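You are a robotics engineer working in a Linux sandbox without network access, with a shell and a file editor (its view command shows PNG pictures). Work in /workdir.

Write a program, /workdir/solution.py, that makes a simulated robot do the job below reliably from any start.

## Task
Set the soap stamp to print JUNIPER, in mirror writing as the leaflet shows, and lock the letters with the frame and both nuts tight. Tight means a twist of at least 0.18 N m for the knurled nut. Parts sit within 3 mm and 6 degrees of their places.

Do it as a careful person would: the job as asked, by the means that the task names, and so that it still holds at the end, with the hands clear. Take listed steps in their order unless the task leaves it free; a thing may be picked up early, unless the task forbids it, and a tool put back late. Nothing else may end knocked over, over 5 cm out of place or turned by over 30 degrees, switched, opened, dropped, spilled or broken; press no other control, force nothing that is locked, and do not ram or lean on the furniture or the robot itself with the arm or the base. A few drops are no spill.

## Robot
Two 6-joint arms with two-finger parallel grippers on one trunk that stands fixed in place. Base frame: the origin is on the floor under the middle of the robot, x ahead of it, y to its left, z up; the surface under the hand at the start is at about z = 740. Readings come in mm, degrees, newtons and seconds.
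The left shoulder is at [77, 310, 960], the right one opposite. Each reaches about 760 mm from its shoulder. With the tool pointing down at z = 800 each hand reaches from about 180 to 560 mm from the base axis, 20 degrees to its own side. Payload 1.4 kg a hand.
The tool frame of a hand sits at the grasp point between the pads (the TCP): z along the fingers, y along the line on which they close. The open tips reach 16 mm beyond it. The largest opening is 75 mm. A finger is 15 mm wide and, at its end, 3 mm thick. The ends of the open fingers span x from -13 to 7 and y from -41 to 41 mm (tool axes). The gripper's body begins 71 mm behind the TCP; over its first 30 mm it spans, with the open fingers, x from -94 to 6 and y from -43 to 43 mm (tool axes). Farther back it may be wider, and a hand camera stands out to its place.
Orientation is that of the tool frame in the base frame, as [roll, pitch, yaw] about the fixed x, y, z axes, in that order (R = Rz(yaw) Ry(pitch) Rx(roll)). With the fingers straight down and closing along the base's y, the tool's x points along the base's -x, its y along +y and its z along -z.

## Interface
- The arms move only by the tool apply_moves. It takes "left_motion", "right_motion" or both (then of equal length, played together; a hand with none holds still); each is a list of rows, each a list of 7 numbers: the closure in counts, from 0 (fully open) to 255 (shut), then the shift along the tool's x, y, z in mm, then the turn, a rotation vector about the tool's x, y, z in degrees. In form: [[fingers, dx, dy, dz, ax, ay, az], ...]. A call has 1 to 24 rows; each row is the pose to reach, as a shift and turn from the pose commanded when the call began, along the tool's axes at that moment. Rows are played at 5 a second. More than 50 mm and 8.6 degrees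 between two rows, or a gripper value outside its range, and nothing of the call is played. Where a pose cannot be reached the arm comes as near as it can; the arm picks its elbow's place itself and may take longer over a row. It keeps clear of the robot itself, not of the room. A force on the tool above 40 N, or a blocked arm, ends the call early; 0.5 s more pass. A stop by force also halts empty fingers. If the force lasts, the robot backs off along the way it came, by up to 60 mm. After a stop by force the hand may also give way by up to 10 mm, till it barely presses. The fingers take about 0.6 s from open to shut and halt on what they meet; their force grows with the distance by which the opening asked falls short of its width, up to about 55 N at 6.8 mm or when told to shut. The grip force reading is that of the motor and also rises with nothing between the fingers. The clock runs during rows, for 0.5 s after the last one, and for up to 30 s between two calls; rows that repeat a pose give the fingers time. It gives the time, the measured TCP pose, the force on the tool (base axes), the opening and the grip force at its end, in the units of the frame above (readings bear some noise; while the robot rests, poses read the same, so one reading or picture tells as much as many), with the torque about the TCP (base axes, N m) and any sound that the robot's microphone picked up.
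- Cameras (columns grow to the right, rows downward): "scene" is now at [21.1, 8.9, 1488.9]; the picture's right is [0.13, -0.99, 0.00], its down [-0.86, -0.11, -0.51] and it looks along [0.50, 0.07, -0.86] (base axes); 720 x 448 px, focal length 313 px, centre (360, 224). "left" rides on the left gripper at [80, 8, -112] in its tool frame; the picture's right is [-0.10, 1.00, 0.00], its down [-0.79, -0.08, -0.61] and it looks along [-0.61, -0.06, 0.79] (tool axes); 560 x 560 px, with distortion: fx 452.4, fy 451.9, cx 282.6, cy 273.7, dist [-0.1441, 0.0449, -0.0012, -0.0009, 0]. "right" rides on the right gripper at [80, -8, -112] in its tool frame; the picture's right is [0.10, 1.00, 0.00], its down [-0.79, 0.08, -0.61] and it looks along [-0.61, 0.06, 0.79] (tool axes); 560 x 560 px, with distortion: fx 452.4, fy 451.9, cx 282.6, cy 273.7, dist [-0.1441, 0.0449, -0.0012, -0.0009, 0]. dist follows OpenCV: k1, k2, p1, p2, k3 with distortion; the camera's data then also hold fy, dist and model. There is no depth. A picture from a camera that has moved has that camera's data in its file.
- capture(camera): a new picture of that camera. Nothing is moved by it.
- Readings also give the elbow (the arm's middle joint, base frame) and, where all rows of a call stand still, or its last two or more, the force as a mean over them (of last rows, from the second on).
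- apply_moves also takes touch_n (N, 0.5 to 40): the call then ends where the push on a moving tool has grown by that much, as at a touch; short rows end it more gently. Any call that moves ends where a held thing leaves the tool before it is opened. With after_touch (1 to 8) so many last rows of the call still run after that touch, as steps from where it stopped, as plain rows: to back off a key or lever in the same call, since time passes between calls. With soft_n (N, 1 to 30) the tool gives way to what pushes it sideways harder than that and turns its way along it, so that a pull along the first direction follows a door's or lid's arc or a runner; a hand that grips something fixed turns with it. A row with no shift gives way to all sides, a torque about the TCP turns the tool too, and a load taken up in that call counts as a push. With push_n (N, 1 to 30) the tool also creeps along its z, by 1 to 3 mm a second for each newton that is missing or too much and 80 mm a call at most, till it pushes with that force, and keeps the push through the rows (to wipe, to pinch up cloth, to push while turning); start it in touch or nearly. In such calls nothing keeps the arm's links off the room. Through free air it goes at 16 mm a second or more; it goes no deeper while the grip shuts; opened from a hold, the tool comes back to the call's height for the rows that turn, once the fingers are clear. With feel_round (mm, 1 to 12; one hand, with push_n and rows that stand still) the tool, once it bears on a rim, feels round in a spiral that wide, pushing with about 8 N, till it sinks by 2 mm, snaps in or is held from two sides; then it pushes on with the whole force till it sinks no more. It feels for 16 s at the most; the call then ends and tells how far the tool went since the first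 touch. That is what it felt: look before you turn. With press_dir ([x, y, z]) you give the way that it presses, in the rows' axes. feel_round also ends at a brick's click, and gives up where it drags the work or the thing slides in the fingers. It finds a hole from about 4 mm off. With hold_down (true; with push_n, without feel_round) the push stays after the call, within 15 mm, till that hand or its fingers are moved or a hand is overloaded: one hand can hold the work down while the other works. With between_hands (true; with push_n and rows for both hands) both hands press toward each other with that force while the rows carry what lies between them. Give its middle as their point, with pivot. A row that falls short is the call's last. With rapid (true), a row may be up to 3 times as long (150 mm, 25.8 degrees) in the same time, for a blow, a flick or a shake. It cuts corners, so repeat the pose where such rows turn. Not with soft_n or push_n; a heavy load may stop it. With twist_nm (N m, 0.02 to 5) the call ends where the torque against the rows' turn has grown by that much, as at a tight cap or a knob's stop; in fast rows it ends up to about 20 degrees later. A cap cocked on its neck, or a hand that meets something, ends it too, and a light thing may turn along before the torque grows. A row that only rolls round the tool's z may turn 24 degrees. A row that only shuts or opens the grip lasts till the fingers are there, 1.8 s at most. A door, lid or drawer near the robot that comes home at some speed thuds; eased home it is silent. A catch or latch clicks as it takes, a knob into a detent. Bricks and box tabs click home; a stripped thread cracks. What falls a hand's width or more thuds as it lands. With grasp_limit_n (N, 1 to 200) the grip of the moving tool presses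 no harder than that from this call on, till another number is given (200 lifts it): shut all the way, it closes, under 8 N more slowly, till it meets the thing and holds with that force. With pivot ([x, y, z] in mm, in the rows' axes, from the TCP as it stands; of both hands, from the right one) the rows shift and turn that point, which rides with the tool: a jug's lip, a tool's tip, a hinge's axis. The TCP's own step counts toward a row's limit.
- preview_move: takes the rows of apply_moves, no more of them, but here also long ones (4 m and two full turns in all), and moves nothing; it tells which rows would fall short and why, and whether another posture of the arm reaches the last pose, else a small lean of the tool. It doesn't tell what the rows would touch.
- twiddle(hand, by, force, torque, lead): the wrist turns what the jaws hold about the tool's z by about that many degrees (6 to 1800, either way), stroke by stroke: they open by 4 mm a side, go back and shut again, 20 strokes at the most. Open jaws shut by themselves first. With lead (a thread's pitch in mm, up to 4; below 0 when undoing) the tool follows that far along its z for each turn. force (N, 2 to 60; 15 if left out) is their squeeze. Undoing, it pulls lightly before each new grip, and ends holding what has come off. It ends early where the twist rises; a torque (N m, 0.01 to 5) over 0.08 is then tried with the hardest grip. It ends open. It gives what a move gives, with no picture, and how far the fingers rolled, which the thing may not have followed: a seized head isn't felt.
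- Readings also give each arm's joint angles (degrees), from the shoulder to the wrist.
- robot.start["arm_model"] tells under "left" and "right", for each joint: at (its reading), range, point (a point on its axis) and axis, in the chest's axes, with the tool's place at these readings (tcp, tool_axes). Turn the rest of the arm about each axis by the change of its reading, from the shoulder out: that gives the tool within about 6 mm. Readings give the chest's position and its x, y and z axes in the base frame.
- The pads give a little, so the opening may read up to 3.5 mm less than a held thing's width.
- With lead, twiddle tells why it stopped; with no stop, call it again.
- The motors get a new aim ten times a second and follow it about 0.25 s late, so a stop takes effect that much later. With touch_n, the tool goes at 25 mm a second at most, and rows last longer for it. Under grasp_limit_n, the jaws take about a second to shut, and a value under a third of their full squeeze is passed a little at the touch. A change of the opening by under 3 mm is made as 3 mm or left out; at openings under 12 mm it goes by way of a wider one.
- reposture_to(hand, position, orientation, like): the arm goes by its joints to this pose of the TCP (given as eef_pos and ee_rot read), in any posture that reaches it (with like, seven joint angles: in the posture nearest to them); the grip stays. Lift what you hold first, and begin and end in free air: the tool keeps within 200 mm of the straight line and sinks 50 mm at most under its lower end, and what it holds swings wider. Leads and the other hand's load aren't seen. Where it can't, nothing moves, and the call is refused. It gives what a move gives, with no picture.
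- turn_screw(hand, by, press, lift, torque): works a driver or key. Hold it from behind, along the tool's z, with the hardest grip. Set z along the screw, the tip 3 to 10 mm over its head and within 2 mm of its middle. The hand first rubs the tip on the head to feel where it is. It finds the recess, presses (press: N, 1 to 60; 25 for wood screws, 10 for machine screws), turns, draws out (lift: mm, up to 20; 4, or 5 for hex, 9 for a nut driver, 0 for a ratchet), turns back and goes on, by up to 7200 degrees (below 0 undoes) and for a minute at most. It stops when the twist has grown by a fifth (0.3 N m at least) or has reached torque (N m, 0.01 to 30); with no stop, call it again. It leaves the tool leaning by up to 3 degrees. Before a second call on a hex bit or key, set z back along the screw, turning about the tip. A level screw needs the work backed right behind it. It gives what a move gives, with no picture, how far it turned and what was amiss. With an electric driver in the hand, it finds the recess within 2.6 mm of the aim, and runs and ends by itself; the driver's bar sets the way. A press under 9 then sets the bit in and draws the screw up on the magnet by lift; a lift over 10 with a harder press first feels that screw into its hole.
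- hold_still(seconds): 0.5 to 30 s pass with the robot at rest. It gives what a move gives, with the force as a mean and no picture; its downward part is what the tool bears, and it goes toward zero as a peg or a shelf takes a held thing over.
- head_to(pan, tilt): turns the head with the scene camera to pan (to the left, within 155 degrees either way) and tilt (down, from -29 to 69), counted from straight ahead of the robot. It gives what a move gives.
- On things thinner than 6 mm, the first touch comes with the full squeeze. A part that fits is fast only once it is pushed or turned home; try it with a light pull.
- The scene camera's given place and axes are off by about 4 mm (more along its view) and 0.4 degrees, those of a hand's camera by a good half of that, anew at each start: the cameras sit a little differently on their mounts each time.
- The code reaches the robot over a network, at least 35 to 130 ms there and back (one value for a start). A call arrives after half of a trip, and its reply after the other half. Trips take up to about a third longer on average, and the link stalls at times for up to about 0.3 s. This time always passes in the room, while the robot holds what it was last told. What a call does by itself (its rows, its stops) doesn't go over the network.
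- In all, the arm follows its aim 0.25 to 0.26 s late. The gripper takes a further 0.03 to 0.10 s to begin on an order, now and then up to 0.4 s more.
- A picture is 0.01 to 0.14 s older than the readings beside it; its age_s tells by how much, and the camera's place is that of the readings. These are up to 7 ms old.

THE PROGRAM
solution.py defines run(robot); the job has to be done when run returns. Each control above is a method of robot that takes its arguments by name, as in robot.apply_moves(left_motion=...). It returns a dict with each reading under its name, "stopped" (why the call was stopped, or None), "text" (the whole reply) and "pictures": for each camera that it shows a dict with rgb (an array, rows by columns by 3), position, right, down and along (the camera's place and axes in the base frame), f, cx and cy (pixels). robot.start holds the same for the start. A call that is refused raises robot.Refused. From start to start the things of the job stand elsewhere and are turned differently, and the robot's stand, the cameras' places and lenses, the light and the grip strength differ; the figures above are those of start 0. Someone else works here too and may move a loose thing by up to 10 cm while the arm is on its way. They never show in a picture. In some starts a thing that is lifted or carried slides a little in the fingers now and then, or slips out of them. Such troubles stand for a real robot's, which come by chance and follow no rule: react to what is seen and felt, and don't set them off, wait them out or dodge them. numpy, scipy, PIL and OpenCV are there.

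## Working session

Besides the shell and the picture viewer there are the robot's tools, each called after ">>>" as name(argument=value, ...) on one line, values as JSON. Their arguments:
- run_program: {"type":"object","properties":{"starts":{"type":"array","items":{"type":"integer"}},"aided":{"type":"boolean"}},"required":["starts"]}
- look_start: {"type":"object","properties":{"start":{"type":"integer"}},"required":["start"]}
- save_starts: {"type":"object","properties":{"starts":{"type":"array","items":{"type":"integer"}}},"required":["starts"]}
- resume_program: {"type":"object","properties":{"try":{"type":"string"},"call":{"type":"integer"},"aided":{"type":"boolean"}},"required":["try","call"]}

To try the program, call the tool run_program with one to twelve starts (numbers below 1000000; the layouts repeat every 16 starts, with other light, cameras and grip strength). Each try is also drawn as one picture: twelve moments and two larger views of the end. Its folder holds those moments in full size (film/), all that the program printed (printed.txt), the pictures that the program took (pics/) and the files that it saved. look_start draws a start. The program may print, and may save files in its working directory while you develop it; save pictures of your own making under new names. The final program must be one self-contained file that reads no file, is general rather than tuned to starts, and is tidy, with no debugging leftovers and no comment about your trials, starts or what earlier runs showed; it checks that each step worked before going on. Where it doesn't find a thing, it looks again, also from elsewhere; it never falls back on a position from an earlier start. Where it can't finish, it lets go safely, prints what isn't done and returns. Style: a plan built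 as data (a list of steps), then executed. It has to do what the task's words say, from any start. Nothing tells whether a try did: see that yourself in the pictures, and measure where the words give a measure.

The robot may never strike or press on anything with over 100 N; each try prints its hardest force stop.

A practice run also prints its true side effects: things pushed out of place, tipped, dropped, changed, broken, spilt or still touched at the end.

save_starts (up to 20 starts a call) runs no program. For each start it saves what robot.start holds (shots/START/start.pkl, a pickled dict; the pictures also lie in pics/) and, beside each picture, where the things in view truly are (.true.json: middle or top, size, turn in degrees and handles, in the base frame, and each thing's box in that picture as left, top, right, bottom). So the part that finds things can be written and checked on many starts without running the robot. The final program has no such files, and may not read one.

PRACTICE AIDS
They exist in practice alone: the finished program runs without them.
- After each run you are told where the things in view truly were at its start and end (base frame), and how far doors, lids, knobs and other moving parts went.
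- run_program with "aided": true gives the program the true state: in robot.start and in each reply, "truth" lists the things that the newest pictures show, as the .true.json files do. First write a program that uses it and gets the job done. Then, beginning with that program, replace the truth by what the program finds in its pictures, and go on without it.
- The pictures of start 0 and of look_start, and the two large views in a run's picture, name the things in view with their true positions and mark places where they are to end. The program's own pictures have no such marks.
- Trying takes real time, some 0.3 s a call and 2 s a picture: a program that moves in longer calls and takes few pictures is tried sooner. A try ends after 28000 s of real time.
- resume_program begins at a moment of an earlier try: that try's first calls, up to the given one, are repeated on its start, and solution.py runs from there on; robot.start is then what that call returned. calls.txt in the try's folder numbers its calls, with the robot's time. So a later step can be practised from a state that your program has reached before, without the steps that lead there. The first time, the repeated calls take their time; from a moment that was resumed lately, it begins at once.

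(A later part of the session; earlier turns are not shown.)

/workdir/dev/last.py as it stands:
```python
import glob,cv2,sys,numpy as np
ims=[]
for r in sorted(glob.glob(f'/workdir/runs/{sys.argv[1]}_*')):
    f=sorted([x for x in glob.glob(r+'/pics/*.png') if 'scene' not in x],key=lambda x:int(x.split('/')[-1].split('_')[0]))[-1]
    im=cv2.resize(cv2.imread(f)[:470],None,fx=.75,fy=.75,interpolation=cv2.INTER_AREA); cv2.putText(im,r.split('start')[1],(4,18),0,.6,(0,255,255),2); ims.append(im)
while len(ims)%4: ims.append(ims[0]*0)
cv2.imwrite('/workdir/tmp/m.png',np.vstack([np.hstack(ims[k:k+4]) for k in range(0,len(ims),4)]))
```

>>> run_program(starts=[80000,80001,80002,80015,80009,80025,80013,80003,80005,80007,80016,80031])

```text
start 80000: the program ran to its end; ended at 1301 s after 590 calls; force stops 0; side effects: none; picture: runs/036_start80000/film.png
truly, at the start (base frame, mm): type holder middle [528.0, 40.0, 760.0], turned -90.0 degrees; letter j type block middle [332.0, 214.0, 752.0], turned -81.0 degrees; letter u type block middle [369.0, -83.0, 760.0], turned -90.0 degrees; letter n type block middle [439.0, 259.0, 751.0], turned -166.0 degrees; letter i type block middle [478.0, -78.0, 752.0], turned 166.0 degrees; letter p type block middle [409.0, 239.0, 757.0], turned -159.0 degrees; letter e type block middle [403.0, -149.0, 760.0], turned 57.0 degrees; letter r type block middle [374.0, 167.0, 760.0], turned 8.0 degrees; locking frame middle [436.0, 40.0, 759.0], turned -90.0 degrees; knurled nut middle [457.0, 155.0, 758.0], turned -56.0 degrees; knurled nut middle [334.0, 76.0, 750.0], turned 89.0 degrees; letter a type block middle [369.0, 122.0, 760.0], turned -90.0 degrees; letter l type block middle [369.0, -1.0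, 760.0], turned -90.0 degrees; type board middle [405.0, 40.0, 747.0], turned -90.0 degrees; gift tray middle [515.0, -320.0, 754.0], turned -90.0 degrees; face cloth middle [461.0, 390.0, 760.0], its own corners [[548.0, 425.0, 772.0], [472.0, 350.0, 742.0], [536.0, 347.0, 747.0], [345.0, 487.0, 750.0]], 28% lying open
truly, at the end (base frame, mm): type holder middle [528.0, 40.0, 760.0], turned -91.0 degrees; letter j type block middle [527.0, 3.0, 766.0], turned -91.0 degrees; letter u type block middle [527.0, 15.0, 766.0], turned -91.0 degrees; letter n type block middle [527.0, 27.0, 766.0], turned 89.0 degrees; letter i type block middle [527.0, 39.0, 766.0], turned 89.0 degrees; letter p type block middle [528.0, 51.0, 766.0], turned -91.0 degrees; letter e type block middle [528.0, 63.0, 766.0], turned -91.0 degrees; letter r type block middle [528.0, 75.0, 766.0], turned -91.0 degrees; locking frame middle [528.0, 40.0, 764.0], turned -92.0 degrees; knurled nut middle [529.0, 108.0, 778.0], turned -45.0 degrees; knurled nut middle [527.0, -28.0, 778.0], turned 112.0 degrees; face cloth middle [461.0, 390.0, 760.0], its own corners [[548.0, 425.0, 772.0], [472.0, 350.0, 742.0], [536.0, 347.0, 747.0], [345.0, 487.0, 750.0]], 28% lying open; new lavender soap bar middle [323.0, -764.0, 770.0], turned -1.0 degrees; gift tray middle [515.0, -320.0, 754.0], turned -90.0 degrees; guest soap middle [606.0, 455.0, 752.0], turned -87.0 degrees; new lavender soap bar middle [320.0, -821.0, 770.0], turned 1.0 degrees
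The stamp is set to JUNIPER and locked.

start 80001: the program ran to its end; ended at 1627 s after 733 calls; force stops 0; side effects: none; picture: runs/036_start80001/film.png
truly, at the start (base frame, mm): type holder middle [581.0, 46.0, 760.0], turned -90.0 degrees; letter j type block middle [530.0, 73.0, 752.0], turned -178.0 degrees; letter u type block middle [480.0, -137.0, 760.0], turned 94.0 degrees; letter n type block middle [366.0, 221.0, 746.0], turned 166.0 degrees; letter i type block middle [443.0, -86.0, 760.0], turned -156.0 degrees; letter p type block middle [528.0, 193.0, 756.0], turned 97.0 degrees; letter e type block middle [419.0, -42.0, 760.0], turned -90.0 degrees; letter r type block middle [376.0, 85.0, 746.0], turned 171.0 degrees; locking frame middle [486.0, 40.0, 759.0], turned -90.0 degrees; knurled nut middle [434.0, 69.0, 758.0], turned 94.0 degrees; letter a type block middle [419.0, 122.0, 760.0], turned -90.0 degrees; letter l type block middle [419.0, -1.0, 760.0], turned -90.0 degrees; type board middle [455.0, 40.0, 747.0], turned -90.0 degrees; face cloth middle [511.0, 390.0, 760.0], its own corners [[598.0, 425.0, 772.0], [522.0, 350.0, 742.0], [586.0, 347.0, 747.0], [394.0, 487.0, 750.0]], 28% lying open; gift tray middle [565.0, -320.0, 754.0], turned -90.0 degrees
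truly, at the end (base frame, mm): type holder middle [552.0, 46.0, 760.0], turned -91.0 degrees; letter j type block middle [551.0, 9.0, 766.0], turned -91.0 degrees; letter u type block middle [551.0, 21.0, 766.0], turned -91.0 degrees; letter n type block middle [552.0, 33.0, 766.0], turned 89.0 degrees; letter i type block middle [551.0, 45.0, 766.0], turned 89.0 degrees; letter p type block middle [552.0, 57.0, 766.0], turned -91.0 degrees; letter e type block middle [552.0, 69.0, 766.0], turned -91.0 degrees; letter r type block middle [552.0, 82.0, 766.0], turned -91.0 degrees; locking frame middle [551.0, 45.0, 764.0], turned -91.0 degrees; knurled nut middle [551.0, -22.0, 778.0], turned 42.0 degrees; knurled nut middle [552.0, 114.0, 778.0], turned -78.0 degrees; face cloth middle [511.0, 390.0, 760.0], its own corners [[598.0, 425.0, 772.0], [522.0, 350.0, 742.0], [586.0, 347.0, 747.0], [394.0, 487.0, 750.0]], 28% lying open; new lavender soap bar middle [373.0, -764.0, 770.0], turned -1.0 degrees; gift tray middle [565.0, -320.0, 754.0], turned -90.0 degrees; letter a type block middle [419.0, 122.0, 760.0], turned -90.0 degrees; guest soap middle [656.0, 455.0, 752.0], turned -87.0 degrees
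The stamp is set to JUNIPER and locked.

start 80002: the program ran to its end; ended at 1344 s after 599 calls; force stops 0; side effects: none; picture: runs/036_start80002/film.png
truly, at the start (base frame, mm): type holder middle [521.0, 76.0, 760.0], turned -88.0 degrees; letter j type block middle [356.0, 37.0, 760.0], turned -48.0 degrees; letter u type block middle [449.0, -156.0, 760.0], turned 26.0 degrees; letter n type block middle [446.0, 245.0, 752.0], turned 33.0 degrees; letter i type block middle [316.0, 144.0, 746.0], turned 63.0 degrees; letter p type block middle [387.0, 202.0, 760.0], turned 156.0 degrees; letter e type block middle [341.0, -117.0, 760.0], turned 23.0 degrees; letter r type block middle [363.0, 68.0, 760.0], turned -92.0 degrees; locking frame middle [429.0, 25.0, 759.0], turned -92.0 degrees; knurled nut middle [430.0, 165.0, 758.0], turned 88.0 degrees; knurled nut middle [385.0, -97.0, 758.0], turned 133.0 degrees; letter l type block middle [360.0, -14.0, 760.0], turned -92.0 degrees; type board middle [398.0, 26.0, 747.0], turned -92.0 degrees; face cloth middle [461.0, 390.0, 760.0], its own corners [[548.0, 425.0, 772.0], [472.0, 350.0, 742.0], [536.0, 347.0, 747.0], [345.0, 487.0, 750.0]], 28% lying open; gift tray middle [515.0, -320.0, 754.0], turned -90.0 degrees; letter a type block middle [364.0, 109.0, 760.0], turned -92.0 degrees
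truly, at the end (base frame, mm): type holder middle [500.0, 77.0, 760.0], turned -97.0 degrees; letter j type block middle [495.0, 40.0, 766.0], turned -97.0 degrees; letter u type block middle [496.0, 52.0, 766.0], turned -97.0 degrees; letter n type block middle [498.0, 64.0, 766.0], turned 83.0 degrees; letter i type block middle [499.0, 76.0, 766.0], turned -97.0 degrees; letter p type block middle [501.0, 88.0, 766.0], turned -97.0 degrees; letter e type block middle [502.0, 100.0, 766.0], turned -98.0 degrees; letter r type block middle [504.0, 113.0, 766.0], turned -98.0 degrees; locking frame middle [499.0, 76.0, 764.0], turned -98.0 degrees; knurled nut middle [491.0, 10.0, 778.0], turned 128.0 degrees; knurled nut middle [508.0, 145.0, 778.0], turned -151.0 degrees; face cloth middle [461.0, 390.0, 760.0], its own corners [[548.0, 425.0, 772.0], [472.0, 350.0, 742.0], [536.0, 347.0, 747.0], [345.0, 487.0, 750.0]], 28% lying open; new lavender soap bar middle [323.0, -764.0, 770.0], turned -1.0 degrees; gift tray middle [515.0, -320.0, 754.0], turned -90.0 degrees; guest soap middle [606.0, 455.0, 752.0], turned -87.0 degrees; date sign middle [445.0, -790.0, 770.0], turned -90.0 degrees
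The stamp is set to JUNIPER and locked.

start 80015: the program ran to its end; ended at 1260 s after 606 calls; force stops 0; side effects: none; picture: runs/036_start80015/film.png
truly, at the start (base frame, mm): type holder middle [466.0, 220.0, 760.0], turned -91.0 degrees; letter j type block middle [369.0, 319.0, 760.0], turned 143.0 degrees; letter u type block middle [341.0, -10.0, 746.0], turned 111.0 degrees; letter n type block middle [327.0, 199.0, 760.0], turned -18.0 degrees; letter i type block middle [372.0, 45.0, 760.0], turned -175.0 degrees; letter p type block middle [298.0, 350.0, 760.0], turned -169.0 degrees; letter e type block middle [344.0, 105.0, 760.0], turned 15.0 degrees; letter r type block middle [359.0, 413.0, 746.0], turned 32.0 degrees; locking frame middle [388.0, 199.0, 759.0], turned -90.0 degrees; knurled nut middle [465.0, 374.0, 750.0], turned 102.0 degrees; knurled nut middle [281.0, 103.0, 750.0], turned 15.0 degrees; letter a type block middle [321.0, 281.0, 760.0], turned -90.0 degrees; letter l type block middle [321.0, 158.0, 760.0], turned -90.0 degrees; type board middle [357.0, 199.0, 747.0], turned -90.0 degrees; gift tray middle [465.0, -170.0, 754.0], turned -90.0 degrees; leaflet middle [627.0, 182.0, 873.0], turned -88.0 degrees
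truly, at the end (base frame, mm): type holder middle [467.0, 219.0, 760.0], turned -92.0 degrees; letter j type block middle [465.0, 182.0, 766.0], turned -92.0 degrees; letter u type block middle [466.0, 194.0, 766.0], turned -92.0 degrees; letter n type block middle [467.0, 206.0, 766.0], turned 88.0 degrees; letter i type block middle [467.0, 218.0, 766.0], turned -92.0 degrees; letter p type block middle [467.0, 230.0, 766.0], turned -92.0 degrees; letter e type block middle [468.0, 242.0, 766.0], turned -92.0 degrees; letter r type block middle [468.0, 255.0, 766.0], turned -92.0 degrees; locking frame middle [467.0, 219.0, 764.0], turned -93.0 degrees; knurled nut middle [465.0, 151.0, 778.0], turned -51.0 degrees; knurled nut middle [469.0, 287.0, 778.0], turned -161.0 degrees; new lavender soap bar middle [273.0, -614.0, 770.0], turned -1.0 degrees; face cloth middle [411.0, 537.0, 759.0], its own corners [[499.0, 576.0, 771.0], [423.0, 500.0, 742.0], [486.0, 494.0, 743.0], [293.0, 632.0, 750.0]], 30% lying open; letter a type block middle [321.0, 281.0, 760.0], turned -90.0 degrees; new lavender soap bar middle [270.0, -671.0, 770.0], turned 1.0 degrees; date sign middle [395.0, -640.0, 770.0], turned -90.0 degrees
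The stamp is set to JUNIPER and locked.

start 80009: the program ran to its end; ended at 1709 s after 763 calls; force stops 0; side effects: none; picture: runs/036_start80009/film.png
truly, at the start (base frame, mm): type holder middle [635.0, 62.0, 760.0], turned -88.0 degrees; letter j type block middle [432.0, 100.0, 752.0], turned -94.0 degrees; letter u type block middle [579.0, -88.0, 756.0], turned -63.0 degrees; letter n type block middle [514.0, 274.0, 752.0], turned -3.0 degrees; letter i type block middle [452.0, -132.0, 760.0], turned -173.0 degrees; letter p type block middle [469.0, 204.0, 760.0], turned -90.0 degrees; letter e type block middle [563.0, 218.0, 760.0], turned 41.0 degrees; letter r type block middle [424.0, 23.0, 746.0], turned 170.0 degrees; locking frame middle [536.0, 40.0, 759.0], turned -90.0 degrees; knurled nut middle [485.0, 80.0, 758.0], turned -19.0 degrees; knurled nut middle [407.0, -85.0, 750.0], turned -68.0 degrees; letter l type block middle [469.0, -1.0, 760.0], turned -90.0 degrees; type board middle [505.0, 40.0, 747.0], turned -90.0 degrees; letter a type block middle [469.0, 122.0, 760.0], turned -90.0 degrees; face cloth middle [561.0, 390.0, 760.0], its own corners [[648.0, 425.0, 772.0], [572.0, 350.0, 742.0], [636.0, 347.0, 747.0], [445.0, 487.0, 750.0]], 28% lying open; gift tray middle [615.0, -320.0, 754.0], turned -90.0 degrees
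truly, at the end (base frame, mm): type holder middle [598.0, 61.0, 760.0], turned -84.0 degrees; letter j type block middle [601.0, 25.0, 766.0], turned -84.0 degrees; letter u type block middle [600.0, 37.0, 766.0], turned -84.0 degrees; letter n type block middle [599.0, 49.0, 766.0], turned 96.0 degrees; letter i type block middle [597.0, 61.0, 766.0], turned 96.0 degrees; letter p type block middle [596.0, 73.0, 766.0], turned -84.0 degrees; letter e type block middle [595.0, 85.0, 766.0], turned -85.0 degrees; letter r type block middle [594.0, 98.0, 766.0], turned -85.0 degrees; locking frame middle [597.0, 61.0, 764.0], turned -85.0 degrees; knurled nut middle [591.0, 129.0, 778.0], turned 66.0 degrees; knurled nut middle [604.0, -6.0, 778.0], turned -39.0 degrees; face cloth middle [561.0, 390.0, 760.0], its own corners [[648.0, 425.0, 772.0], [572.0, 350.0, 742.0], [636.0, 347.0, 747.0], [445.0, 487.0, 750.0]], 28% lying open; new lavender soap bar middle [423.0, -764.0, 770.0], turned -1.0 degrees; gift tray middle [615.0, -320.0, 754.0], turned -90.0 degrees
The stamp is set to JUNIPER and locked.

start 80025: the program ran to its end; ended at 1777 s after 779 calls; force stops 0; side effects: none; picture: runs/036_start80025/film.png
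truly, at the start (base frame, mm): type holder middle [635.0, 63.0, 760.0], turned -88.0 degrees; letter j type block middle [432.0, 101.0, 752.0], turned -94.0 degrees; letter u type block middle [579.0, -88.0, 756.0], turned -63.0 degrees; letter n type block middle [514.0, 274.0, 752.0], turned -3.0 degrees; letter i type block middle [452.0, -132.0, 760.0], turned -173.0 degrees; letter p type block middle [469.0, 204.0, 760.0], turned -90.0 degrees; letter e type block middle [563.0, 218.0, 760.0], turned 42.0 degrees; letter r type block middle [424.0, 23.0, 746.0], turned 170.0 degrees; locking frame middle [536.0, 40.0, 759.0], turned -90.0 degrees; knurled nut middle [485.0, 80.0, 758.0], turned -19.0 degrees; knurled nut middle [407.0, -85.0, 750.0], turned -68.0 degrees; letter a type block middle [469.0, 122.0, 760.0], turned -90.0 degrees; letter l type block middle [469.0, -1.0, 760.0], turned -90.0 degrees; type board middle [505.0, 40.0, 747.0], turned -90.0 degrees; face cloth middle [561.0, 390.0, 760.0], its own corners [[648.0, 425.0, 772.0], [572.0, 350.0, 742.0], [636.0, 347.0, 747.0], [444.0, 487.0, 750.0]], 28% lying open; gift tray middle [615.0, -320.0, 754.0], turned -90.0 degrees
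truly, at the end (base frame, mm): type holder middle [597.0, 61.0, 760.0], turned -87.0 degrees; letter j type block middle [599.0, 24.0, 766.0], turned -87.0 degrees; letter u type block middle [598.0, 36.0, 766.0], turned -87.0 degrees; letter n type block middle [598.0, 48.0, 766.0], turned 93.0 degrees; letter i type block middle [597.0, 60.0, 766.0], turned 93.0 degrees; letter p type block middle [597.0, 72.0, 766.0], turned -87.0 degrees; letter e type block middle [596.0, 84.0, 766.0], turned -87.0 degrees; letter r type block middle [596.0, 98.0, 766.0], turned -88.0 degrees; locking frame middle [597.0, 61.0, 764.0], turned -88.0 degrees; knurled nut middle [594.0, 129.0, 778.0], turned -52.0 degrees; knurled nut middle [601.0, -7.0, 778.0], turned 66.0 degrees; face cloth middle [561.0, 390.0, 760.0], its own corners [[648.0, 425.0, 772.0], [572.0, 350.0, 742.0], [636.0, 347.0, 747.0], [444.0, 487.0, 750.0]], 28% lying open; new lavender soap bar middle [423.0, -764.0, 770.0], turned -1.0 degrees; gift tray middle [615.0, -320.0, 754.0], turned -90.0 degrees; new lavender soap bar middle [420.0, -821.0, 770.0], turned 1.0 degrees
The stamp is set to JUNIPER and locked.

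start 80013: the program ran to its end; ended at 1526 s after 705 calls; force stops 0; side effects: none; picture: runs/036_start80013/film.png
truly, at the start (base frame, mm): type holder middle [579.0, 119.0, 760.0], turned -95.0 degrees; letter j type block middle [414.0, 308.0, 746.0], turned 118.0 degrees; letter u type block middle [534.0, -62.0, 746.0], turned 138.0 degrees; letter n type block middle [378.0, 231.0, 746.0], turned -36.0 degrees; letter i type block middle [499.0, -94.0, 760.0], turned 163.0 degrees; letter p type block middle [483.0, 271.0, 760.0], turned -52.0 degrees; letter e type block middle [370.0, -13.0, 746.0], turned -152.0 degrees; letter r type block middle [382.0, 281.0, 752.0], turned 170.0 degrees; locking frame middle [486.0, 90.0, 759.0], turned -90.0 degrees; knurled nut middle [503.0, 226.0, 758.0], turned -11.0 degrees; knurled nut middle [483.0, -50.0, 758.0], turned 90.0 degrees; letter l type block middle [419.0, 49.0, 760.0], turned -90.0 degrees; face cloth middle [511.0, 440.0, 760.0], its own corners [[598.0, 475.0, 772.0], [522.0, 400.0, 742.0], [586.0, 397.0, 747.0], [395.0, 537.0, 750.0]], 28% lying open; gift tray middle [565.0, -270.0, 754.0], turned -90.0 degrees; type board middle [455.0, 90.0, 747.0], turned -90.0 degrees; letter a type block middle [419.0, 172.0, 760.0], turned -90.0 degrees
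truly, at the end (base frame, mm): type holder middle [566.0, 121.0, 760.0], turned -89.0 degrees; letter j type block middle [566.0, 84.0, 766.0], turned -89.0 degrees; letter u type block middle [566.0, 96.0, 766.0], turned -89.0 degrees; letter n type block middle [565.0, 108.0, 766.0], turned 91.0 degrees; letter i type block middle [565.0, 120.0, 766.0], turned 91.0 degrees; letter p type block middle [565.0, 132.0, 766.0], turned -89.0 degrees; letter e type block middle [565.0, 144.0, 766.0], turned -89.0 degrees; letter r type block middle [565.0, 156.0, 766.0], turned -89.0 degrees; locking frame middle [565.0, 121.0, 764.0], turned -89.0 degrees; knurled nut middle [567.0, 53.0, 778.0], turned -67.0 degrees; knurled nut middle [564.0, 189.0, 778.0], turned 145.0 degrees; face cloth middle [511.0, 440.0, 760.0], its own corners [[598.0, 475.0, 772.0], [522.0, 400.0, 742.0], [587.0, 397.0, 747.0], [394.0, 537.0, 750.0]], 29% lying open; new lavender soap bar middle [373.0, -714.0, 770.0], turned -1.0 degrees; new lavender soap bar middle [370.0, -771.0, 770.0], turned 1.0 degrees; letter a type block middle [419.0, 172.0, 760.0], turned -90.0 degrees; date sign middle [495.0, -740.0, 770.0], turned -90.0 degrees
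The stamp is set to JUNIPER and locked.

start 80003: the program ran to its end; ended at 1580 s after 708 calls; force stops 0; side effects: none; picture: runs/036_start80003/film.png
truly, at the start (base frame, mm): type holder middle [574.0, 161.0, 760.0], turned -93.0 degrees; letter j type block middle [447.0, 136.0, 760.0], turned 171.0 degrees; letter u type block middle [423.0, 3.0, 760.0], turned 81.0 degrees; letter n type block middle [468.0, 282.0, 760.0], turned -52.0 degrees; letter i type block middle [399.0, -42.0, 760.0], turned -161.0 degrees; letter p type block middle [381.0, 193.0, 752.0], turned 1.0 degrees; letter e type block middle [482.0, -81.0, 751.0], turned 176.0 degrees; letter r type block middle [425.0, 304.0, 760.0], turned 96.0 degrees; locking frame middle [486.0, 140.0, 759.0], turned -90.0 degrees; knurled nut middle [478.0, 376.0, 750.0], turned 60.0 degrees; knurled nut middle [414.0, 43.0, 758.0], turned 23.0 degrees; letter a type block middle [419.0, 222.0, 760.0], turned -90.0 degrees; letter l type block middle [419.0, 99.0, 760.0], turned -90.0 degrees; type board middle [455.0, 140.0, 747.0], turned -90.0 degrees; gift tray middle [565.0, -220.0, 754.0], turned -90.0 degrees; face cloth middle [511.0, 490.0, 760.0], its own corners [[598.0, 525.0, 772.0], [522.0, 450.0, 742.0], [586.0, 447.0, 747.0], [395.0, 587.0, 750.0]], 28% lying open
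truly, at the end (base frame, mm): type holder middle [554.0, 163.0, 760.0], turned -94.0 degrees; letter j type block middle [551.0, 126.0, 766.0], turned -94.0 degrees; letter u type block middle [552.0, 138.0, 766.0], turned -94.0 degrees; letter n type block middle [553.0, 150.0, 766.0], turned 86.0 degrees; letter i type block middle [554.0, 162.0, 766.0], turned -94.0 degrees; letter p type block middle [555.0, 174.0, 766.0], turned -94.0 degrees; letter e type block middle [555.0, 186.0, 766.0], turned -94.0 degrees; letter r type block middle [556.0, 198.0, 766.0], turned -94.0 degrees; locking frame middle [553.0, 162.0, 764.0], turned -94.0 degrees; knurled nut middle [549.0, 95.0, 778.0], turned -21.0 degrees; knurled nut middle [559.0, 231.0, 778.0], turned -140.0 degrees; new lavender soap bar middle [373.0, -664.0, 770.0], turned -1.0 degrees; face cloth middle [511.0, 490.0, 760.0], its own corners [[598.0, 525.0, 772.0], [522.0, 450.0, 742.0], [587.0, 447.0, 747.0], [395.0, 587.0, 750.0]], 28% lying open; new lavender soap bar middle [370.0, -721.0, 770.0], turned 1.0 degrees; letter a type block middle [419.0, 222.0, 760.0], turned -90.0 degrees; date sign middle [495.0, -690.0, 770.0], turned -90.0 degrees
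set letter J: the left arm stopped: stopped in row 6 (left hand): the held thing left the tool; the commanded pose is now the measured one
start the second nut: the left arm stopped: stopped in row 7 (left hand): the held thing left the tool; the commanded pose is now the measured one
The stamp is set to JUNIPER and locked.

start 80005: the program ran to its end; ended at 1339 s after 607 calls; force stops 0; side effects: none; picture: runs/036_start80005/film.png
truly, at the start (base frame, mm): type holder middle [417.0, 81.0, 760.0], turned 90.0 degrees; letter j type block middle [297.0, -32.0, 760.0], turned 170.0 degrees; letter u type block middle [324.0, -92.0, 760.0], turned 60.0 degrees; letter n type block middle [233.0, 107.0, 752.0], turned 160.0 degrees; letter i type block middle [317.0, -177.0, 746.0], turned 64.0 degrees; letter p type block middle [252.0, 226.0, 760.0], turned 14.0 degrees; letter e type block middle [264.0, -167.0, 746.0], turned -85.0 degrees; letter r type block middle [275.0, 45.0, 760.0], turned 21.0 degrees; locking frame middle [336.0, 40.0, 759.0], turned -90.0 degrees; knurled nut middle [313.0, 191.0, 758.0], turned 148.0 degrees; knurled nut middle [376.0, -164.0, 750.0], turned -151.0 degrees; letter a type block middle [269.0, 122.0, 760.0], turned -90.0 degrees; type board middle [305.0, 40.0, 747.0], turned -90.0 degrees; letter l type block middle [269.0, -1.0, 760.0], turned -90.0 degrees; leaflet middle [580.0, 38.0, 873.0], turned -89.0 degrees; gift tray middle [415.0, -320.0, 754.0], turned -90.0 degrees
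truly, at the end (base frame, mm): type holder middle [418.0, 81.0, 760.0], turned 90.0 degrees; letter j type block middle [418.0, 118.0, 766.0], turned 90.0 degrees; letter u type block middle [418.0, 106.0, 766.0], turned 90.0 degrees; letter n type block middle [418.0, 94.0, 766.0], turned -90.0 degrees; letter i type block middle [418.0, 82.0, 766.0], turned -90.0 degrees; letter p type block middle [418.0, 70.0, 766.0], turned 90.0 degrees; letter e type block middle [418.0, 58.0, 766.0], turned 90.0 degrees; letter r type block middle [418.0, 44.0, 766.0], turned 90.0 degrees; locking frame middle [419.0, 81.0, 764.0], turned -91.0 degrees; knurled nut middle [418.0, 13.0, 778.0], turned 106.0 degrees; knurled nut middle [419.0, 149.0, 778.0], turned -144.0 degrees; face cloth middle [361.0, 390.0, 760.0], its own corners [[448.0, 425.0, 772.0], [372.0, 350.0, 742.0], [436.0, 347.0, 747.0], [245.0, 487.0, 750.0]], 28% lying open; gift tray middle [415.0, -320.0, 754.0], turned -90.0 degrees; guest soap middle [506.0, 455.0, 752.0], turned -87.0 degrees; new lavender soap bar middle [223.0, -764.0, 770.0], turned -1.0 degrees; slatted soap dish middle [512.0, 343.0, 749.0], turned -90.0 degrees
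The stamp is set to JUNIPER and locked.

start 80007: the program ran to its end; ended at 1383 s after 624 calls; force stops 0; side effects: none; picture: runs/036_start80007/film.png
truly, at the start (base frame, mm): type holder middle [526.0, -41.0, 760.0], turned -91.0 degrees; letter j type block middle [488.0, 105.0, 746.0], turned 156.0 degrees; letter u type block middle [480.0, -199.0, 756.0], turned -103.0 degrees; letter n type block middle [412.0, 170.0, 760.0], turned -12.0 degrees; letter i type block middle [334.0, -5.0, 752.0], turned -12.0 degrees; letter p type block middle [355.0, 195.0, 746.0], turned 105.0 degrees; letter e type block middle [391.0, -6.0, 760.0], turned -25.0 degrees; letter r type block middle [417.0, -167.0, 760.0], turned -34.0 degrees; locking frame middle [436.0, -10.0, 759.0], turned -90.0 degrees; knurled nut middle [394.0, 125.0, 758.0], turned -123.0 degrees; knurled nut middle [412.0, -215.0, 750.0], turned 168.0 degrees; letter a type block middle [369.0, 72.0, 760.0], turned -90.0 degrees; type board middle [405.0, -10.0, 747.0], turned -90.0 degrees; letter l type block middle [369.0, -51.0, 760.0], turned -90.0 degrees; face cloth middle [461.0, 340.0, 760.0], its own corners [[548.0, 375.0, 772.0], [472.0, 300.0, 742.0], [536.0, 297.0, 747.0], [345.0, 437.0, 750.0]], 28% lying open; gift tray middle [515.0, -370.0, 754.0], turned -90.0 degrees
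truly, at the end (base frame, mm): type holder middle [525.0, -41.0, 760.0], turned -91.0 degrees; letter j type block middle [524.0, -78.0, 766.0], turned -91.0 degrees; letter u type block middle [525.0, -66.0, 766.0], turned -91.0 degrees; letter n type block middle [525.0, -54.0, 766.0], turned -91.0 degrees; letter i type block middle [525.0, -42.0, 766.0], turned 88.0 degrees; letter p type block middle [525.0, -30.0, 766.0], turned -92.0 degrees; letter e type block middle [525.0, -18.0, 766.0], turned -92.0 degrees; letter r type block middle [526.0, -4.0, 766.0], turned -92.0 degrees; locking frame middle [525.0, -41.0, 764.0], turned -92.0 degrees; knurled nut middle [524.0, -109.0, 778.0], turned -111.0 degrees; knurled nut middle [527.0, 27.0, 778.0], turned 24.0 degrees; face cloth middle [461.0, 340.0, 760.0], its own corners [[548.0, 375.0, 772.0], [472.0, 300.0, 742.0], [536.0, 297.0, 747.0], [345.0, 437.0, 750.0]], 28% lying open; gift tray middle [515.0, -370.0, 754.0], turned -90.0 degrees; guest soap middle [606.0, 405.0, 752.0], turned -87.0 degrees; new lavender soap bar middle [323.0, -814.0, 770.0], turned -1.0 degrees; slatted soap dish middle [612.0, 293.0, 749.0], turned -90.0 degrees
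The stamp is set to JUNIPER and locked.

start 80016: the program ran to its end; ended at 1421 s after 637 calls; force stops 0; side effects: none; picture: runs/036_start80016/film.png
truly, at the start (base frame, mm): type holder middle [528.0, 40.0, 760.0], turned -90.0 degrees; letter j type block middle [332.0, 214.0, 752.0], turned -81.0 degrees; letter u type block middle [369.0, -83.0, 760.0], turned -90.0 degrees; letter n type block middle [438.0, 260.0, 751.0], turned -166.0 degrees; letter i type block middle [478.0, -78.0, 752.0], turned 166.0 degrees; letter p type block middle [409.0, 240.0, 757.0], turned -159.0 degrees; letter e type block middle [403.0, -149.0, 760.0], turned 57.0 degrees; letter r type block middle [374.0, 167.0, 760.0], turned 8.0 degrees; locking frame middle [436.0, 40.0, 759.0], turned -90.0 degrees; knurled nut middle [457.0, 155.0, 758.0], turned -56.0 degrees; knurled nut middle [334.0, 76.0, 750.0], turned 89.0 degrees; letter a type block middle [369.0, 122.0, 760.0], turned -90.0 degrees; letter l type block middle [369.0, -1.0, 760.0], turned -90.0 degrees; type board middle [405.0, 40.0, 747.0], turned -90.0 degrees; gift tray middle [515.0, -320.0, 754.0], turned -90.0 degrees; face cloth middle [461.0, 390.0, 760.0], its own corners [[548.0, 425.0, 772.0], [472.0, 350.0, 742.0], [536.0, 347.0, 747.0], [344.0, 487.0, 750.0]], 28% lying open
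truly, at the end (base frame, mm): type holder middle [514.0, 39.0, 760.0], turned -96.0 degrees; letter j type block middle [510.0, 3.0, 766.0], turned -96.0 degrees; letter u type block middle [512.0, 14.0, 766.0], turned -96.0 degrees; letter n type block middle [513.0, 26.0, 766.0], turned -96.0 degrees; letter i type block middle [514.0, 38.0, 766.0], turned 84.0 degrees; letter p type block middle [516.0, 50.0, 766.0], turned -96.0 degrees; letter e type block middle [517.0, 62.0, 766.0], turned -96.0 degrees; letter r type block middle [518.0, 74.0, 766.0], turned -96.0 degrees; locking frame middle [515.0, 39.0, 764.0], turned 83.0 degrees; knurled nut middle [522.0, 107.0, 778.0], turned -51.0 degrees; knurled nut middle [507.0, -28.0, 778.0], turned 111.0 degrees; face cloth middle [461.0, 390.0, 760.0], its own corners [[548.0, 425.0, 772.0], [472.0, 350.0, 742.0], [536.0, 347.0, 747.0], [344.0, 487.0, 750.0]], 29% lying open; new lavender soap bar middle [323.0, -764.0, 770.0], turned -1.0 degrees; gift tray middle [515.0, -320.0, 754.0], turned -90.0 degrees; guest soap middle [606.0, 455.0, 752.0], turned -87.0 degrees; new lavender soap bar middle [320.0, -821.0, 770.0], turned 1.0 degrees
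The stamp is set to JUNIPER and locked.

start 80031: the program ran to its end; ended at 1437 s after 662 calls; force stops 0; side effects: none; picture: runs/036_start80031/film.png
truly, at the start (base frame, mm): type holder middle [466.0, 220.0, 760.0], turned -91.0 degrees; letter j type block middle [369.0, 319.0, 760.0], turned 143.0 degrees; letter u type block middle [341.0, -10.0, 746.0], turned 111.0 degrees; letter n type block middle [327.0, 199.0, 760.0], turned -18.0 degrees; letter i type block middle [372.0, 45.0, 760.0], turned -175.0 degrees; letter p type block middle [298.0, 350.0, 760.0], turned -169.0 degrees; letter e type block middle [344.0, 105.0, 760.0], turned 15.0 degrees; letter r type block middle [359.0, 413.0, 746.0], turned 32.0 degrees; locking frame middle [388.0, 199.0, 759.0], turned -90.0 degrees; knurled nut middle [465.0, 374.0, 750.0], turned 102.0 degrees; knurled nut middle [281.0, 103.0, 750.0], turned 15.0 degrees; letter a type block middle [321.0, 281.0, 760.0], turned -90.0 degrees; type board middle [357.0, 199.0, 747.0], turned -90.0 degrees; letter l type block middle [321.0, 158.0, 760.0], turned -90.0 degrees; gift tray middle [465.0, -170.0, 754.0], turned -90.0 degrees; face cloth middle [411.0, 540.0, 760.0], its own corners [[498.0, 575.0, 772.0], [422.0, 500.0, 742.0], [486.0, 497.0, 747.0], [295.0, 637.0, 750.0]], 28% lying open
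truly, at the end (base frame, mm): type holder middle [465.0, 220.0, 760.0], turned -92.0 degrees; letter j type block middle [464.0, 182.0, 766.0], turned -92.0 degrees; letter u type block middle [465.0, 194.0, 766.0], turned -92.0 degrees; letter n type block middle [465.0, 206.0, 766.0], turned 88.0 degrees; letter i type block middle [465.0, 218.0, 766.0], turned -92.0 degrees; letter p type block middle [465.0, 230.0, 766.0], turned -92.0 degrees; letter e type block middle [465.0, 242.0, 766.0], turned -92.0 degrees; letter r type block middle [466.0, 256.0, 766.0], turned -92.0 degrees; locking frame middle [465.0, 220.0, 764.0], turned -92.0 degrees; knurled nut middle [463.0, 152.0, 778.0], turned -103.0 degrees; knurled nut middle [467.0, 287.0, 778.0], turned 8.0 degrees; new lavender soap bar middle [273.0, -614.0, 770.0], turned -1.0 degrees; face cloth middle [411.0, 538.0, 759.0], its own corners [[499.0, 575.0, 771.0], [422.0, 500.0, 742.0], [486.0, 496.0, 744.0], [293.0, 633.0, 749.0]], 29% lying open; new lavender soap bar middle [270.0, -671.0, 770.0], turned 1.0 degrees; letter a type block middle [321.0, 281.0, 760.0], turned -90.0 degrees; date sign middle [395.0, -640.0, 770.0], turned -90.0 degrees
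The stamp is set to JUNIPER and locked.
```

```bash
cd /workdir && python3 dev/last.py 036 && cmp solution.py runs/036_start80003/solution.py && cmp solution.py runs/034_start70009/solution.py && echo identical; head -3 runs/036_start80003/calls.txt | cut -c1-250; grep -n -i "left the tool\|thud\|crack\|sound" runs/03[46]_*/calls.txt | cut -c1-260 | head -20; cat runs/034_*/printed.txt | sort | uniq -c
```

```text
identical
1 1.4 s reposture_to
2 3.0 s reposture_to
3 3.2 s capture
     12 The stamp is set to JUNIPER and locked.
      1 set letter P: the left arm stopped: stopped in row 9 (left hand): the held thing left the tool; the commanded pose is now the measured one
      1 tighten the second nut: the holder is not where it was
```

View /workdir/tmp/m.png

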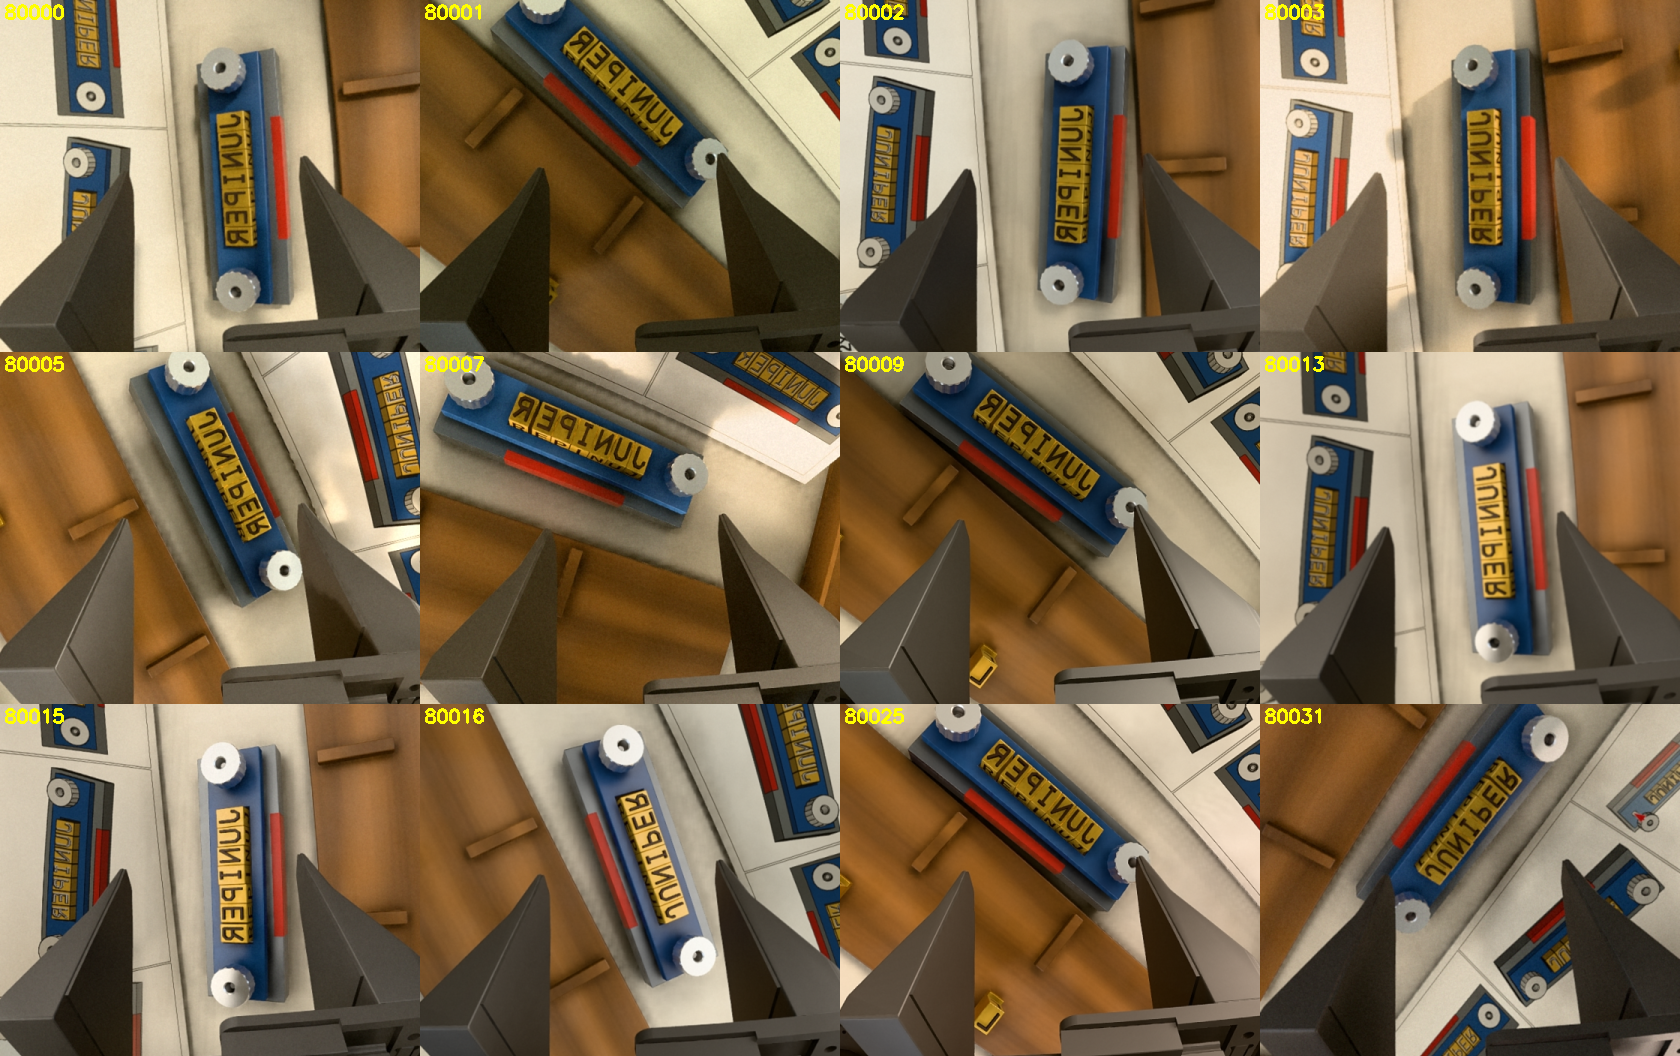

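View /workdir/runs/036_start80003/film.png

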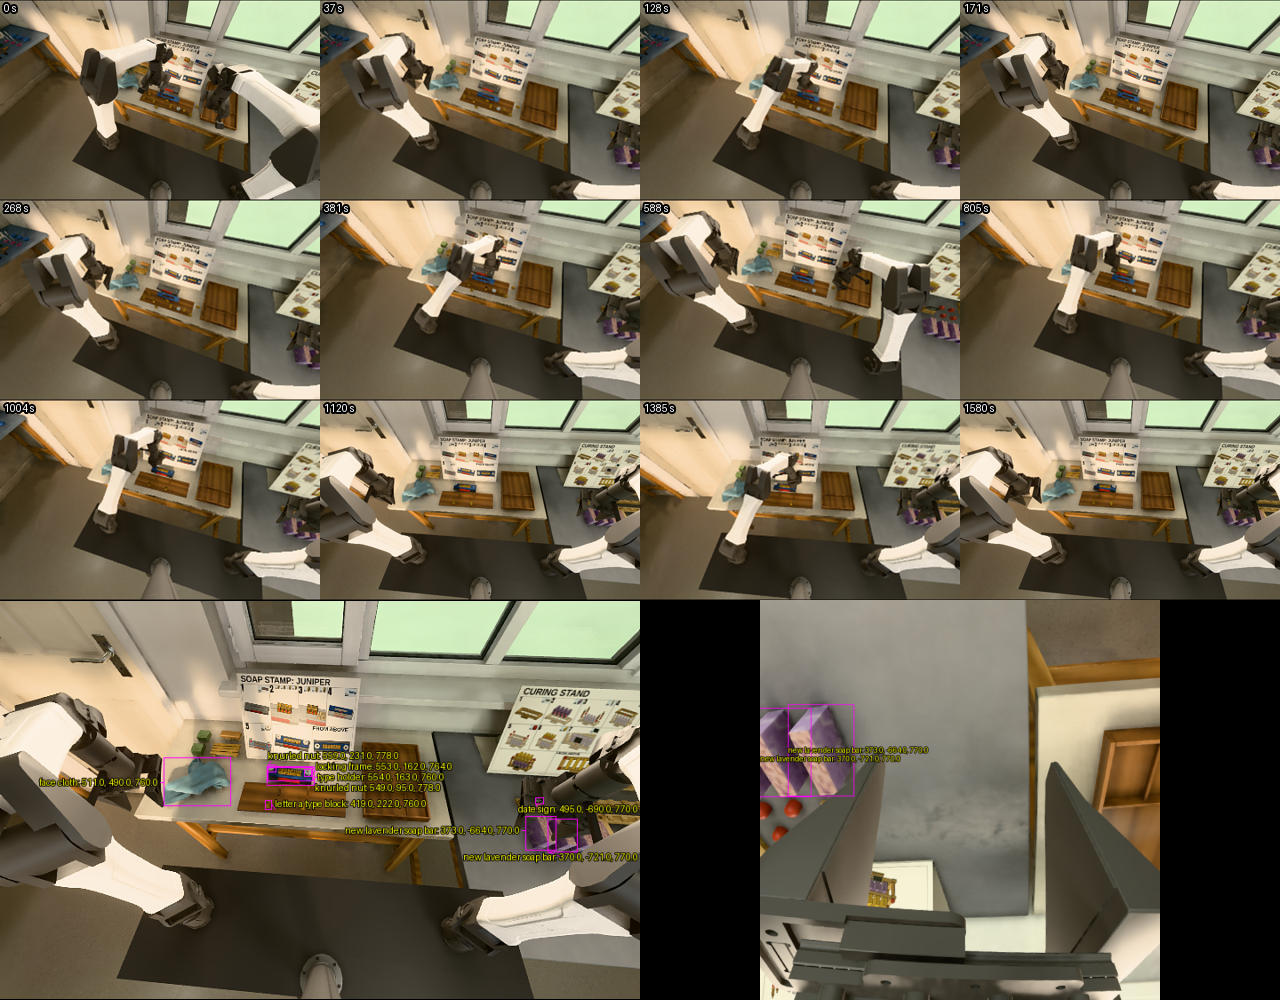

